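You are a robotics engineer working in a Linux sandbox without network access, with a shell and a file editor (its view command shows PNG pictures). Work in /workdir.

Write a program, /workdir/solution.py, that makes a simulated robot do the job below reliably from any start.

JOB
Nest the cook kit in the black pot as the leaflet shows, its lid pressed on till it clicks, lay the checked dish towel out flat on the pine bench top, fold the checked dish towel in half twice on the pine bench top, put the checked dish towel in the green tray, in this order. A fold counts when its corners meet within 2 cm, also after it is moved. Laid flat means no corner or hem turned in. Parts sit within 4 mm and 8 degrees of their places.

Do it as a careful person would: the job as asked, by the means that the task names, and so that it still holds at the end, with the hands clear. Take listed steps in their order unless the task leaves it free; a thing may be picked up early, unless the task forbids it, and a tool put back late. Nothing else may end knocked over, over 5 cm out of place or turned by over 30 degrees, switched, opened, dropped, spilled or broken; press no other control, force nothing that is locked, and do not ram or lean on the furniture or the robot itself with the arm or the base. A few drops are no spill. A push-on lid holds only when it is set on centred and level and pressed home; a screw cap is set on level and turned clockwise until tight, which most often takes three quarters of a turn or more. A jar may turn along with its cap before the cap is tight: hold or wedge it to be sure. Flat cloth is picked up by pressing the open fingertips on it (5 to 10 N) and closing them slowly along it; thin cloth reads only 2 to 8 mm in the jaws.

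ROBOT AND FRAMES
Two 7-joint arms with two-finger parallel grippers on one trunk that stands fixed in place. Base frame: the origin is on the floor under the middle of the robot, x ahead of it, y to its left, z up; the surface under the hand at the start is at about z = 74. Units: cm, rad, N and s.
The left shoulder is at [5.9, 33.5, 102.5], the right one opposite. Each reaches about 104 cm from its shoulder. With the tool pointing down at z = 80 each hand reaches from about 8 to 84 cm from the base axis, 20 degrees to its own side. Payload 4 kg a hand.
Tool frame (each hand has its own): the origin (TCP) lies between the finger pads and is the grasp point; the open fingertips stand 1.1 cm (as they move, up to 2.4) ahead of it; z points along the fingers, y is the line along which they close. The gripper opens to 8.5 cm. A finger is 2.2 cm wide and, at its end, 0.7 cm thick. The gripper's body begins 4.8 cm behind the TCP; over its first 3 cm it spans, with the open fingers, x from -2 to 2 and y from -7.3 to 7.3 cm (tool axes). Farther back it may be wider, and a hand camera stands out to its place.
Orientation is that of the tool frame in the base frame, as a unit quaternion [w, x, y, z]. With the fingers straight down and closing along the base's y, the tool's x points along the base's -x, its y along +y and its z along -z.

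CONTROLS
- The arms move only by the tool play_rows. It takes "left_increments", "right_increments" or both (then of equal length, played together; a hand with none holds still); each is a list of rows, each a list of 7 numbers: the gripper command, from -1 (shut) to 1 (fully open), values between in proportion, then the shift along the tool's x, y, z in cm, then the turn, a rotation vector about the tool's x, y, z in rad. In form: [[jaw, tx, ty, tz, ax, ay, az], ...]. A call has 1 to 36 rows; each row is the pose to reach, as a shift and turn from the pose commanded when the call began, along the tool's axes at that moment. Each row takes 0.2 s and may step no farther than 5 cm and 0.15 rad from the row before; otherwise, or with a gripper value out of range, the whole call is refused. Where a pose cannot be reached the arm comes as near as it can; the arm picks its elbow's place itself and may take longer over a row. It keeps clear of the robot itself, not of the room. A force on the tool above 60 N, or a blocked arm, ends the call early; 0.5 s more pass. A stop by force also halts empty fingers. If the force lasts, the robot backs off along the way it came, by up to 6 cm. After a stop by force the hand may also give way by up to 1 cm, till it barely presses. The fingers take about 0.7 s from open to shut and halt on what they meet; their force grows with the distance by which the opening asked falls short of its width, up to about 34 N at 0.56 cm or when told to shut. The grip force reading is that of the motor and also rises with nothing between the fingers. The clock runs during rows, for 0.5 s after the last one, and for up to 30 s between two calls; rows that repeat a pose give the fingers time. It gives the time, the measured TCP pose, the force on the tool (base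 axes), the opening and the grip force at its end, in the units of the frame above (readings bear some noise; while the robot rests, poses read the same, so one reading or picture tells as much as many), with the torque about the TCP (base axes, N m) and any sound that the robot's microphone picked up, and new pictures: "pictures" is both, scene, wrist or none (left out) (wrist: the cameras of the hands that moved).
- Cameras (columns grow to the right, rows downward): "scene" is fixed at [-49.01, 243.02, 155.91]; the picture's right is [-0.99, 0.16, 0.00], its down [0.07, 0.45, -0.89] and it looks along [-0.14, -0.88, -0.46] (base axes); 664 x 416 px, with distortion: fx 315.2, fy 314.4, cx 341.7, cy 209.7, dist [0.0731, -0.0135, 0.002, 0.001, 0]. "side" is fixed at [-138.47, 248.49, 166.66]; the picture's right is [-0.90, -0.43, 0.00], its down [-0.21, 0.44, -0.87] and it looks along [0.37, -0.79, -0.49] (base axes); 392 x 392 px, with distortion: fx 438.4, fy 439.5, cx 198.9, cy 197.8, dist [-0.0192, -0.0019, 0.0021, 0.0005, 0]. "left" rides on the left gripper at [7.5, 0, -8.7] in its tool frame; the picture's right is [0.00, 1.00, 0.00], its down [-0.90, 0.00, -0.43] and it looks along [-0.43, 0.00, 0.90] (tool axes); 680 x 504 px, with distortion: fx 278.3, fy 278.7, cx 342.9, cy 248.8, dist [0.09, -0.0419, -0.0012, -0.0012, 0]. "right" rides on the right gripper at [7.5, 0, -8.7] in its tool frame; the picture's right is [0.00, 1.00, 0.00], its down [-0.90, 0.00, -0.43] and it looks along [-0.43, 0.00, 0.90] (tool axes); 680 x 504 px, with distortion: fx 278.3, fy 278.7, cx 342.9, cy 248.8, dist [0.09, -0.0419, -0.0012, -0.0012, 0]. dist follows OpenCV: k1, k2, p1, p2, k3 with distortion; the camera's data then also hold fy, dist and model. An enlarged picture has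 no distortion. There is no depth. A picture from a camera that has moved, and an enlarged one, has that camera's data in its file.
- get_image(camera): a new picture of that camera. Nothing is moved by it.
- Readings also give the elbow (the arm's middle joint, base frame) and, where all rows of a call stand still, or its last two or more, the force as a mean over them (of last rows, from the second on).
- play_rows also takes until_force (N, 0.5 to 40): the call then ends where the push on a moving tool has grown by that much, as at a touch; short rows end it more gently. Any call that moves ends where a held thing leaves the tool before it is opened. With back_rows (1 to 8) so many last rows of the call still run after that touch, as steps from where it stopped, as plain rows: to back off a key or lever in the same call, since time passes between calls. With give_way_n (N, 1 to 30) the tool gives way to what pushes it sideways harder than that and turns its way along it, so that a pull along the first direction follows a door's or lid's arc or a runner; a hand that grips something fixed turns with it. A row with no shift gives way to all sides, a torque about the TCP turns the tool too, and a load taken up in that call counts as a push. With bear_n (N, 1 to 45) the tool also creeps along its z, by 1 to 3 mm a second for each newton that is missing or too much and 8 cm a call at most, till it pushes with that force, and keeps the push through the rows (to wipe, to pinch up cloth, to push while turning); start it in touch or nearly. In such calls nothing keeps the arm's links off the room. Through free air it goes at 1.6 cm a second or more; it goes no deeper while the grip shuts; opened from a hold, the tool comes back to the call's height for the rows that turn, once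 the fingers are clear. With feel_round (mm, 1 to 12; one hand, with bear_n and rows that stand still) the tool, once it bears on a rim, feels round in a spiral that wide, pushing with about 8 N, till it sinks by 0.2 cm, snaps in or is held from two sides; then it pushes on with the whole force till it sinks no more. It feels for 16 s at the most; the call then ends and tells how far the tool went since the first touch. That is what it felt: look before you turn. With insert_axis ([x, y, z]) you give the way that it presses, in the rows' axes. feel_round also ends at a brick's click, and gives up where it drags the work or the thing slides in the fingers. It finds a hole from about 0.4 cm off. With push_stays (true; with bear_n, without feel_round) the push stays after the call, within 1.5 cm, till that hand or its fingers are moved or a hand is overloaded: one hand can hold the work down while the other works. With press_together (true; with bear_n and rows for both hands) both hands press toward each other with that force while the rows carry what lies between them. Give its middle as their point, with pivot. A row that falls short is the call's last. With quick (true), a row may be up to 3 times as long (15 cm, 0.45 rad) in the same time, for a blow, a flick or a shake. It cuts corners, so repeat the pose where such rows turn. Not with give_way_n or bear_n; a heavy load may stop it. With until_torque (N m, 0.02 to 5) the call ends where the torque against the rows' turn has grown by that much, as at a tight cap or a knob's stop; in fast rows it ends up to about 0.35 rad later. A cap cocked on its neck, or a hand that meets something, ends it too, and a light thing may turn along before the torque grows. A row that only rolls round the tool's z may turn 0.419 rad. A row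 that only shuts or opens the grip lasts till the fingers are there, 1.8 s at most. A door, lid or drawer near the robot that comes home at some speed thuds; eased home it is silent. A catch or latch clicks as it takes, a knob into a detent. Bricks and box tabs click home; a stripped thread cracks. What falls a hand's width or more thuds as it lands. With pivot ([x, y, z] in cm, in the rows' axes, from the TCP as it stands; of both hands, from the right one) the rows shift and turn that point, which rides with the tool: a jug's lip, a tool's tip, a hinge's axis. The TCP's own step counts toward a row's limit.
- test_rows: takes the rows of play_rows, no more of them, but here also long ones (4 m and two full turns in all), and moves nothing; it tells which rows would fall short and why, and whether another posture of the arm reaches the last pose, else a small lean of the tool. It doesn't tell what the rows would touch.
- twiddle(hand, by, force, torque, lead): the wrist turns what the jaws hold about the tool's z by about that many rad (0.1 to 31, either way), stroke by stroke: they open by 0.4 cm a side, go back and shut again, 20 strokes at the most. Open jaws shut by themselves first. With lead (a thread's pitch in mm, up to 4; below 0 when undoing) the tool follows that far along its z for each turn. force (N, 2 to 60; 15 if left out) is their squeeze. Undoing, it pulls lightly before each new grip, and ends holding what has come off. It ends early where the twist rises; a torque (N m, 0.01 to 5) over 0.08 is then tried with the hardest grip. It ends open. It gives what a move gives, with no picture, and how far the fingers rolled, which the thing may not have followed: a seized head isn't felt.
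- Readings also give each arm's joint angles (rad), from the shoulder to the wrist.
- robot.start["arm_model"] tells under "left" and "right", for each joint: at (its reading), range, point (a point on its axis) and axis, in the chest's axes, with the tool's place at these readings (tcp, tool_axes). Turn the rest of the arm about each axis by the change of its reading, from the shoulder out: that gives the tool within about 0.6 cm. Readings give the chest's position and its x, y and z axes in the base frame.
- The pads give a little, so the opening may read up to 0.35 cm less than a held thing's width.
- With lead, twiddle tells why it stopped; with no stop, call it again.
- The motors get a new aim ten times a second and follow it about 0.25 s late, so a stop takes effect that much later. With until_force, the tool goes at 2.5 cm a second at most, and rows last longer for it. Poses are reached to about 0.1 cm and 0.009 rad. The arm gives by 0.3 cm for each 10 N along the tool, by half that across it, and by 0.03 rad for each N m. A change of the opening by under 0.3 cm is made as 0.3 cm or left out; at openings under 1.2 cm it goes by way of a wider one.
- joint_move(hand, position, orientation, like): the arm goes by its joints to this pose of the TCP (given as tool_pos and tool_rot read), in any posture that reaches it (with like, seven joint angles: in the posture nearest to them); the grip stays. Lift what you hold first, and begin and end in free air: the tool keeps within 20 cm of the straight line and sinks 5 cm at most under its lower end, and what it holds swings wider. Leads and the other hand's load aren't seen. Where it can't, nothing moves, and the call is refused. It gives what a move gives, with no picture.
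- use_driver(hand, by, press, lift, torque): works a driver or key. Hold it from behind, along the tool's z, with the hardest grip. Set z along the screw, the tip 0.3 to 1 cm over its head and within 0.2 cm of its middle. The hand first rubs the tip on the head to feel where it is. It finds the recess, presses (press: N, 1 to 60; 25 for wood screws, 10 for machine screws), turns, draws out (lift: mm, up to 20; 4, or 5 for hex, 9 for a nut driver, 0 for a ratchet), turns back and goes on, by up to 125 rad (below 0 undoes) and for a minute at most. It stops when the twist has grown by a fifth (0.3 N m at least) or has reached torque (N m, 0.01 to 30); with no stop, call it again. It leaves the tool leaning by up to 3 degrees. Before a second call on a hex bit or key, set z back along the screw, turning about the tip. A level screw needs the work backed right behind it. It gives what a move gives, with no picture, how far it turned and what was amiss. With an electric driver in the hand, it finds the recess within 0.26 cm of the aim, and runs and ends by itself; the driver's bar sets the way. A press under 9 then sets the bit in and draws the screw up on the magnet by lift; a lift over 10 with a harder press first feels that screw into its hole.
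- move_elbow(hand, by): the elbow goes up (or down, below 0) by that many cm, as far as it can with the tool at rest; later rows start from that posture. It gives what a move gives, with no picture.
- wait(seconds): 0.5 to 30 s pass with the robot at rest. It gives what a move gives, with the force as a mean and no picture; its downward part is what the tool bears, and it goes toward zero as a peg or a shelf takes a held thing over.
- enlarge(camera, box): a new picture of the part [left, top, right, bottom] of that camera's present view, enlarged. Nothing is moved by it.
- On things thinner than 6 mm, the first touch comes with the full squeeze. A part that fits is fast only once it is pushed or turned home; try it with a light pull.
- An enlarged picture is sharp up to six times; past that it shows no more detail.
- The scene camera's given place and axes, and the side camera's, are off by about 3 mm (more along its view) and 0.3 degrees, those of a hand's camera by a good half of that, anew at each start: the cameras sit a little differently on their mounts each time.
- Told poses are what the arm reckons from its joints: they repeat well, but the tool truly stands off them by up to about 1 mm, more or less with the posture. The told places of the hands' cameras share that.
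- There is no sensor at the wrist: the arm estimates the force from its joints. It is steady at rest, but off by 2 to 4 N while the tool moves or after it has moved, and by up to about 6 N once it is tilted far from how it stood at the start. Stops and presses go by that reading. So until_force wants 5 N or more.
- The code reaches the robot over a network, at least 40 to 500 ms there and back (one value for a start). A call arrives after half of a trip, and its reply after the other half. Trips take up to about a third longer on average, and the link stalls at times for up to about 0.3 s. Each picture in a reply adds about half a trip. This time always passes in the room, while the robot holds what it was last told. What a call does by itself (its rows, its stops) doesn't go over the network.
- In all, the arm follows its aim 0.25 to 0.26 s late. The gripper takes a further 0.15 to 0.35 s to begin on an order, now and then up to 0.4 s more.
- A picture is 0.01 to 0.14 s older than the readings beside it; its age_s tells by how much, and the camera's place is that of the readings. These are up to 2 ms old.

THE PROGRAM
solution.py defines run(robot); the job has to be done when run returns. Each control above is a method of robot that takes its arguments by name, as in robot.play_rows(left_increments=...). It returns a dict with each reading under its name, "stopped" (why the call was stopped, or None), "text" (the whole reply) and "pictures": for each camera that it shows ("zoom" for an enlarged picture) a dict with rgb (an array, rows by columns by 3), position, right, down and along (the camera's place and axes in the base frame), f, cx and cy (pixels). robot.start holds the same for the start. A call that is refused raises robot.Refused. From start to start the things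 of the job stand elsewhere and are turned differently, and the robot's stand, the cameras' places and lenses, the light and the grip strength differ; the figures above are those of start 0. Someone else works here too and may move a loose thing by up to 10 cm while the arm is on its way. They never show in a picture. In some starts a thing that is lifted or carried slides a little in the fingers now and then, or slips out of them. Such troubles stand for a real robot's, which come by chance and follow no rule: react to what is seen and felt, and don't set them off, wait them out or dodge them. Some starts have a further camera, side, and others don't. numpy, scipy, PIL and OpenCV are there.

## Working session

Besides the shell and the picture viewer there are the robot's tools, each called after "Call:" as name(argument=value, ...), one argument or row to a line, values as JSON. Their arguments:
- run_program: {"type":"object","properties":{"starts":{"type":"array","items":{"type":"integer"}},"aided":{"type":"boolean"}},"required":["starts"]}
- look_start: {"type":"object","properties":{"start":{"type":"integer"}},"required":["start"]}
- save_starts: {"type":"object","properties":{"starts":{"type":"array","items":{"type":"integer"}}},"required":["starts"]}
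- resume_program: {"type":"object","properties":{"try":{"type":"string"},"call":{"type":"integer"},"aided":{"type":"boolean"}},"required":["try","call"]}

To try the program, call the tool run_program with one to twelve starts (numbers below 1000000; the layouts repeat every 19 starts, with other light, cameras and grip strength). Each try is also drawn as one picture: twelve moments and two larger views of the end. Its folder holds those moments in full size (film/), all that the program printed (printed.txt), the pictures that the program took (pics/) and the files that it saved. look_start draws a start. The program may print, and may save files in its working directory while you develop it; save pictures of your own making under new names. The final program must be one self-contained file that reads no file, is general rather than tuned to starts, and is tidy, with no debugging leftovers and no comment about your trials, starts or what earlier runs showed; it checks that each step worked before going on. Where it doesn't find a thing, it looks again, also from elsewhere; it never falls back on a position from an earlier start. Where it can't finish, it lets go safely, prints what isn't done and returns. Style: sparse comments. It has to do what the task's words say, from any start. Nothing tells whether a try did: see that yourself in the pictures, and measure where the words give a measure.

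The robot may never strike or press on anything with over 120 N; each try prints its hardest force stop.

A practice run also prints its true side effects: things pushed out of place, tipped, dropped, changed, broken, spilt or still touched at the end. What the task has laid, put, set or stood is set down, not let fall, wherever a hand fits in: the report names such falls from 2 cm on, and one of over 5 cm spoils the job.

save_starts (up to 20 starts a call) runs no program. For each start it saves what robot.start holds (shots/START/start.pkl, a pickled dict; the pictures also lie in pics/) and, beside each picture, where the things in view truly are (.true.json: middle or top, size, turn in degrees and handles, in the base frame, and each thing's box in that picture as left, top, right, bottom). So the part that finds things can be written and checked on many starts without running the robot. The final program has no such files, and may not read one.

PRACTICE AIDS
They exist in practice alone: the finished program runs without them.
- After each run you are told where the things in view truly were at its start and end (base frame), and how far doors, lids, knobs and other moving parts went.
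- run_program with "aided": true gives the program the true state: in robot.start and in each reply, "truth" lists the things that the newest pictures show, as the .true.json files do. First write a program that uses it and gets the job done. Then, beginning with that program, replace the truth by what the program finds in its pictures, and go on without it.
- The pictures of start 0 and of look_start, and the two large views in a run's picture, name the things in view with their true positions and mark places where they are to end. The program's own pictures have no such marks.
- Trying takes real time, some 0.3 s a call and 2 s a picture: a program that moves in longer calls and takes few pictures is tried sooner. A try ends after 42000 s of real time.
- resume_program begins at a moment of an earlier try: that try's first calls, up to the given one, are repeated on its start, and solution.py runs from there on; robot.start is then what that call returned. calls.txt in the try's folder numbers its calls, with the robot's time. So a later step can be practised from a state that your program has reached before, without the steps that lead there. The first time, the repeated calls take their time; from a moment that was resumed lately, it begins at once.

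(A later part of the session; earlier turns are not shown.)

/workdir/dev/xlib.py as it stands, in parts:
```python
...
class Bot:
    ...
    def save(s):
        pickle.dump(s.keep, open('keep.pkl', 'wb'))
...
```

```bash
cd /workdir; ls; ls runs | tail -15; diff solution.py dev/solution_128.py && echo same; wc -l solution.py
```

```text
all_truth.txt
dev
mk.sh
pics
runs
shots
solution.py
src
start0
v
127_start209
127_start210
127_start211
128_start212
128_start213
128_start214
128_start215
128_start216
128_start217
128_start218
128_start222
128_start223
128_start224
128_start225
128_start226
same
1973 solution.py
```

```bash
cd /workdir; for s in 213 216; do echo == $s; ls runs/128_start$s | head -20; cat runs/128_start$s/printed.txt | tail -20; done
```

```text
== 213
calls.txt
film
film.png
pics
printed.txt
solution.py
Not done: the can stove is not nested; the towel is not laid flat, folded or put in the tray.
== 216
calls.txt
film
film.png
pics
printed.txt
solution.py
Not done: the towel is not folded and put in the tray.
```

View /workdir/runs/128_start213/film.png

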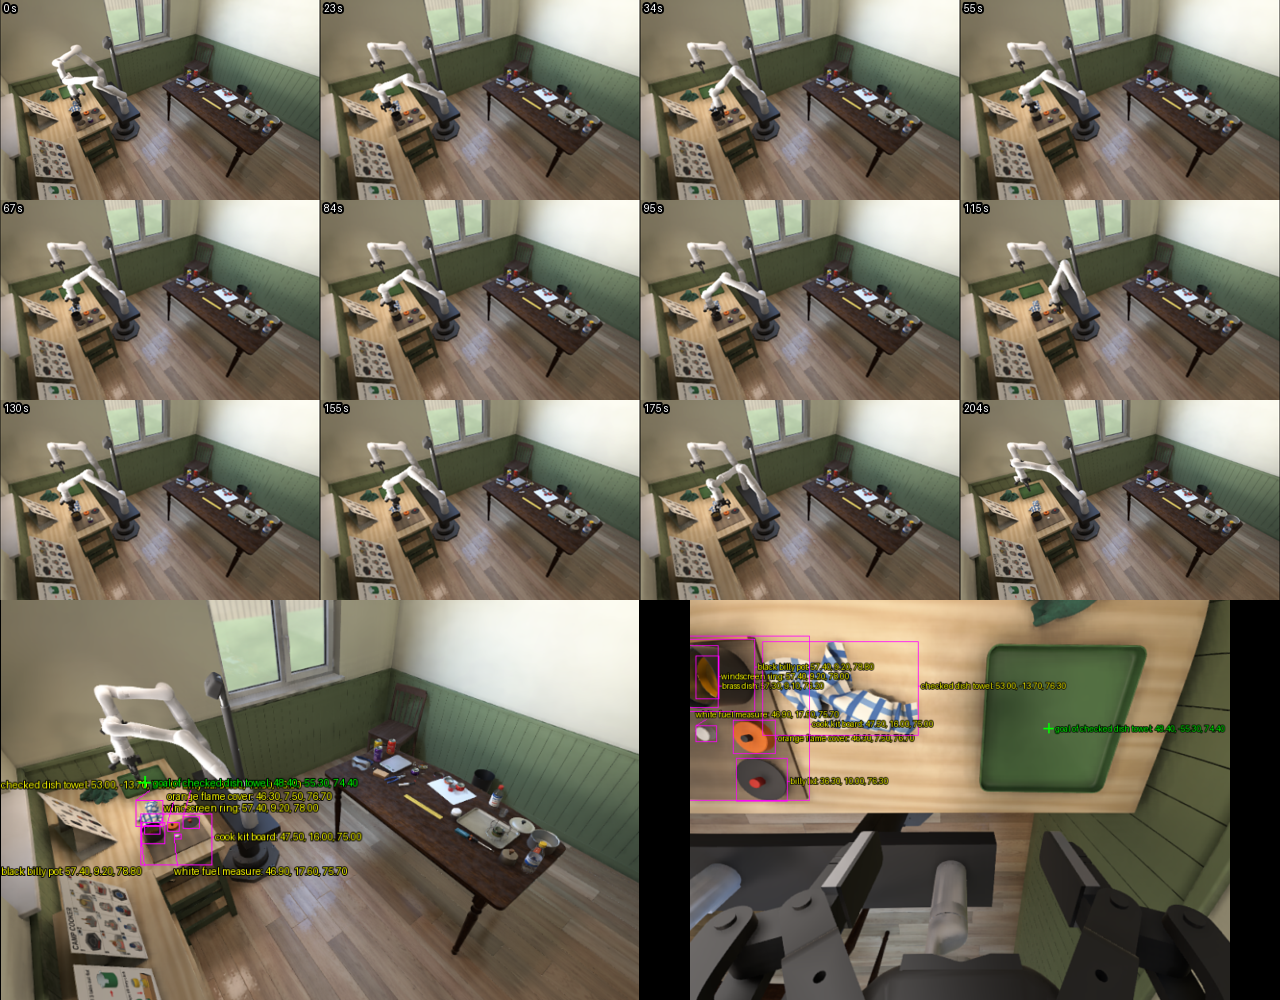

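View /workdir/runs/128_start216/film.png

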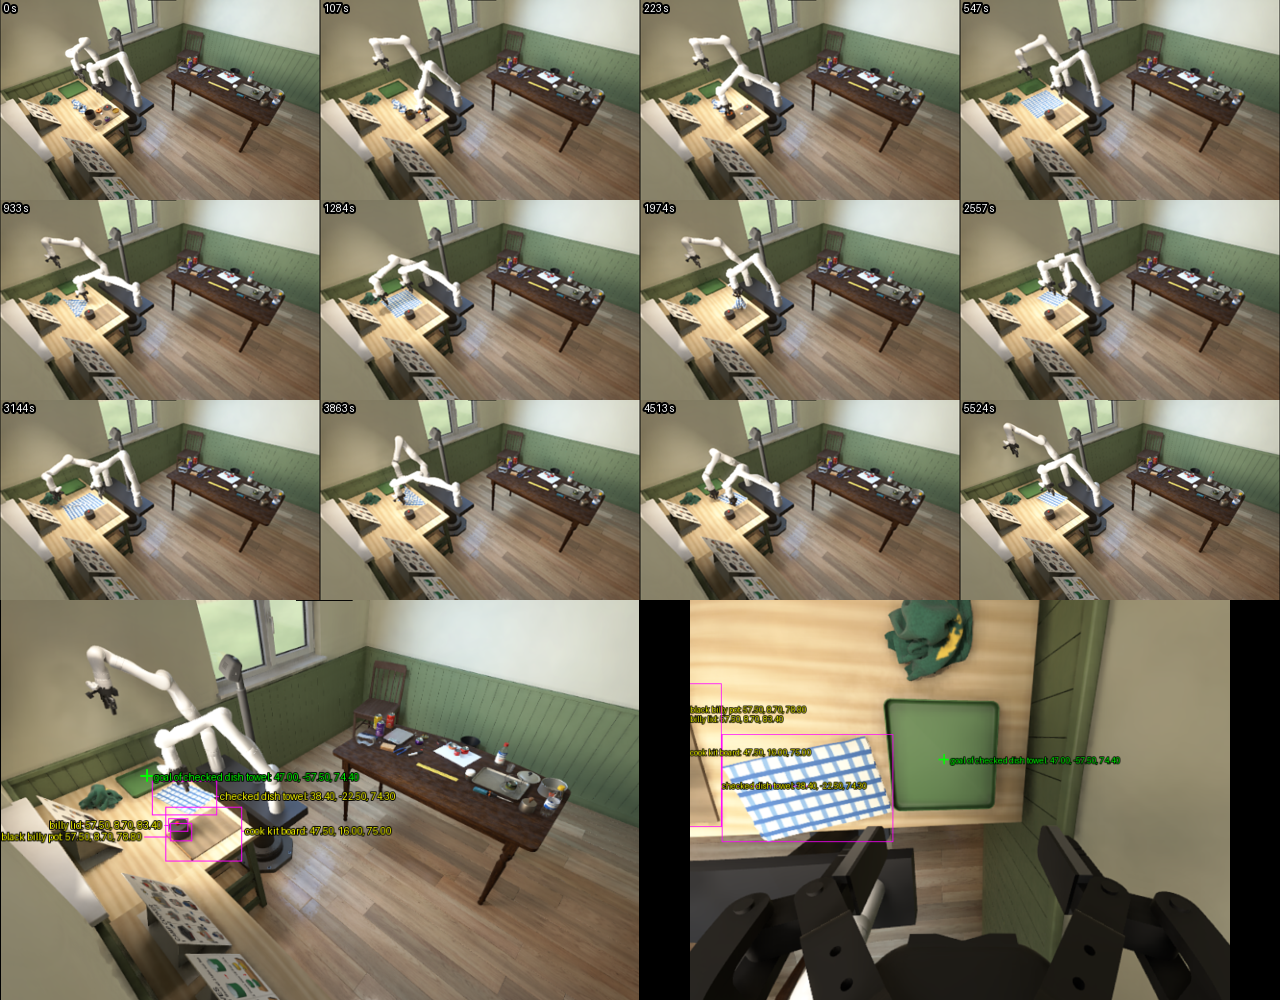

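```bash
cd /workdir; wc -l runs/128_start213/calls.txt; cut -c1-220 runs/128_start213/calls.txt | tail -90; for s in 212 213 214 215 216 217 218 222 223 224 225 226; do echo $s $(grep -ciE "left the|slid|slip|thud" runs/128_start$s/calls.txt); done
```

```text
118 runs/128_start213/calls.txt
29 59.1 s play_rows
30 61.8 s play_rows
31 63.4 s play_rows
32 65.1 s play_rows
33 66.6 s play_rows
34 66.9 s get_image
35 68.8 s play_rows
36 69.0 s get_image
37 70.7 s play_rows
38 73.1 s play_rows
39 73.3 s get_image
40 75.4 s play_rows
41 77.0 s play_rows
42 78.1 s play_rows
43 79.7 s play_rows
44 79.9 s get_image
45 82.2 s play_rows
46 82.5 s get_image
47 83.9 s play_rows
48 84.2 s get_image
49 85.3 s play_rows
50 86.6 s play_rows
51 90.3 s play_rows
52 93.9 s play_rows
53 95.5 s play_rows
54 97.2 s play_rows
55 98.4 s play_rows
56 98.6 s get_image
57 102.1 s play_rows
58 102.3 s get_image
59 104.8 s play_rows
60 108.5 s play_rows
61 108.8 s get_image
62 110.5 s play_rows
63 112.0 s play_rows
64 113.2 s play_rows
65 114.7 s play_rows
66 114.9 s get_image
67 118.0 s play_rows
68 118.3 s get_image
69 120.1 s play_rows
70 120.3 s get_image
71 121.5 s play_rows
72 125.4 s play_rows
73 126.4 s play_rows
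74 127.9 s play_rows
75 129.7 s play_rows
76 131.3 s play_rows
77 131.5 s get_image
78 133.9 s play_rows
79 134.2 s get_image
80 135.8 s play_rows
81 138.4 s play_rows
82 138.7 s get_image
83 140.4 s play_rows
84 142.2 s play_rows
85 143.3 s play_rows
86 145.2 s play_rows
87 146.7 s play_rows
88 149.4 s play_rows
89 150.8 s play_rows
90 152.6 s play_rows
91 154.8 s play_rows
92 155.1 s get_image
93 158.4 s play_rows
94 158.7 s get_image
95 162.0 s play_rows
96 162.3 s get_image
97 164.2 s play_rows
98 164.4 s get_image
99 166.8 s play_rows
100 167.0 s get_image
101 169.5 s play_rows
102 169.8 s get_image
103 175.0 s play_rows
104 175.3 s get_image
105 178.7 s play_rows
106 178.9 s get_image
107 182.1 s play_rows
108 182.4 s get_image
109 185.7 s play_rows
110 185.9 s get_image
111 189.5 s play_rows
112 189.8 s get_image
113 192.9 s play_rows
114 193.2 s get_image
115 199.8 s play_rows
116 200.0 s get_image
117 204.0 s play_rows
118 204.3 s get_image
212 0
213 0
214 0
215 0
216 0
217 0
218 0
222 0
223 0
224 0
225 0
226 0
```

```bash
cd /workdir; ls runs/128_start213/pics | grep png | tr '\n' ' '; python3 - <<'E'
import glob
from PIL import Image, ImageDraw
fs=sorted(glob.glob('runs/128_start213/pics/*.png'))[-22:-6]
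W,H=400,296
im=Image.new('RGB',(W*4,H*4))
for i,f in enumerate(fs):
    a=Image.open(f).convert('RGB').resize((W,H)); ImageDraw.Draw(a).text((4,4),f.split('/')[-1],fill=(255,255,0))
    im.paste(a,((i%4)*W,(i//4)*H))
im.save('v/o213.png')
E
```

```text
000_left.png 000_right.png 000_scene.png 000_side.png 005_left.png 007_left.png 010_left.png 014_left.png 017_left.png 020_left.png 026_left.png 029_left.png 031_left.png 043_left.png 046_left.png 050_left.png 056_left.png 058_left.png 061_left.png 071_left.png 074_left.png 078_left.png 084_left.png 086_left.png 088_left.png 097_left.png 099_left.png 103_left.png 115_left.png 117_left.png 119_left.png 122_left.png 124_left.png 126_left.png 129_left.png 131_left.png 133_left.png 136_left.png 138_left.png 140_left.png 143_left.png 145_left.png 
```

View /workdir/v/o213.png

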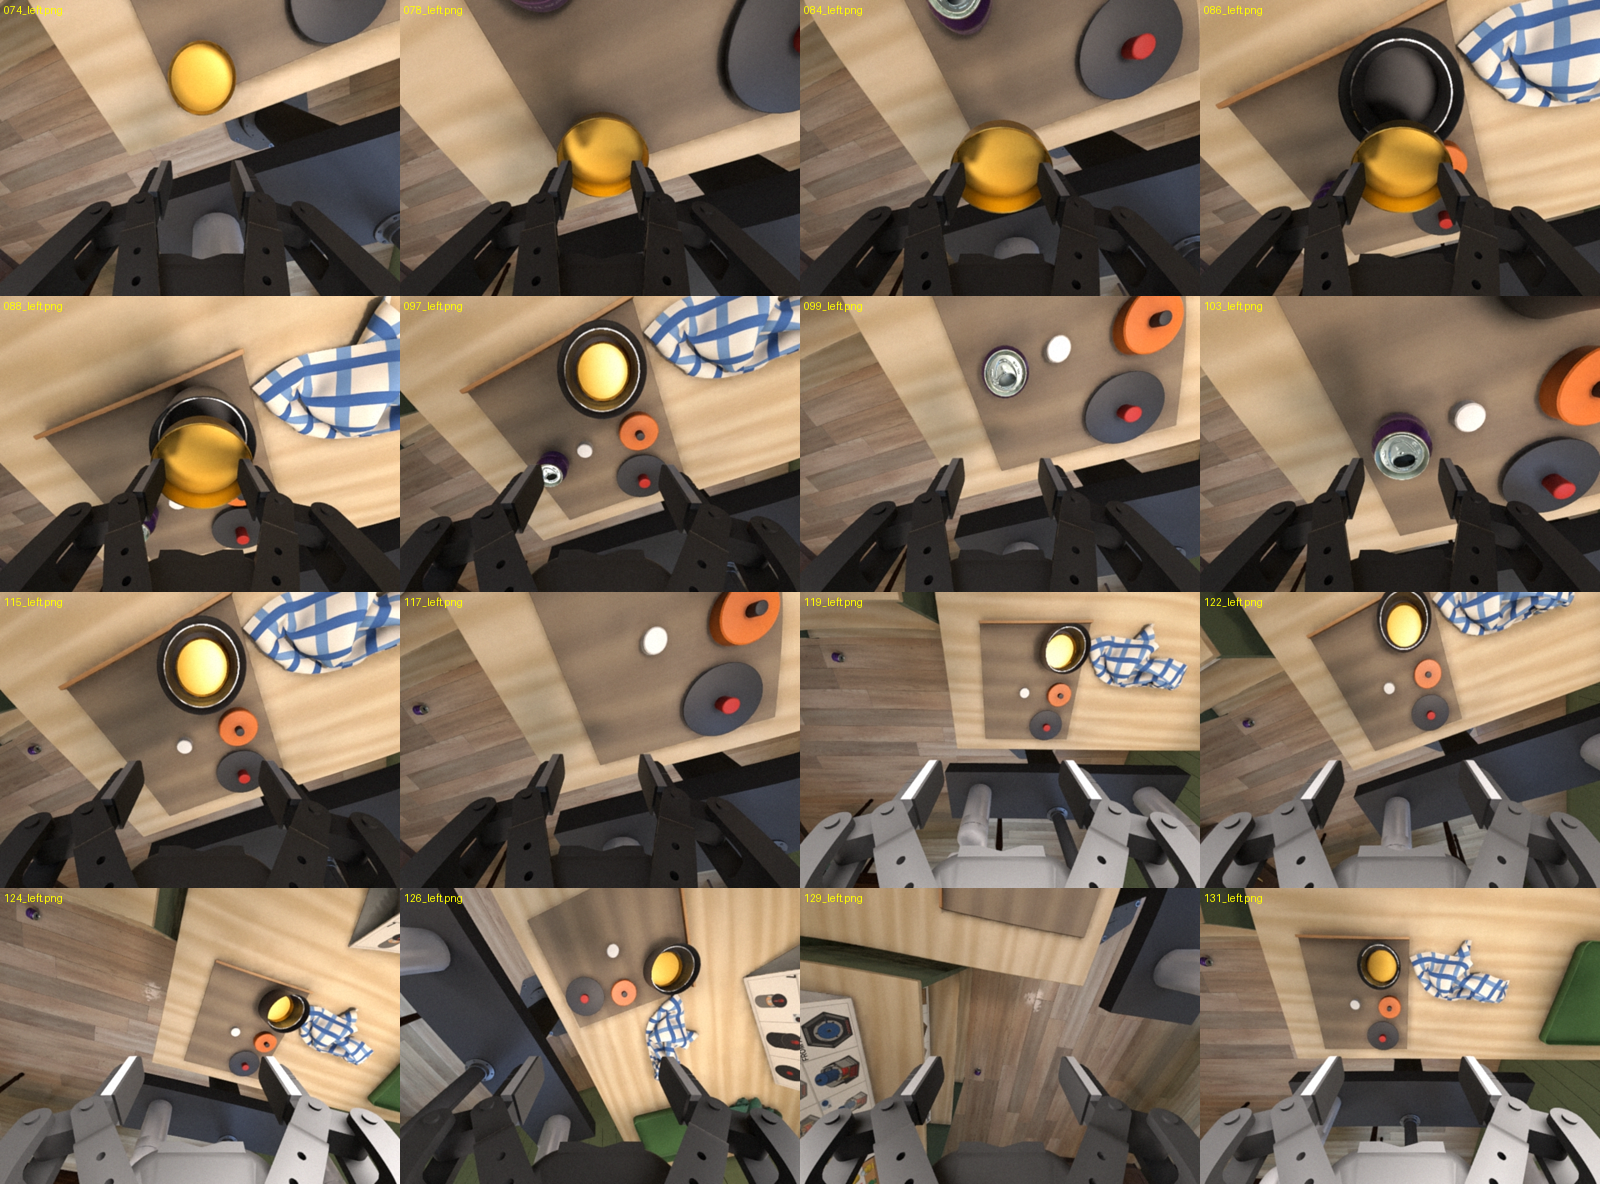

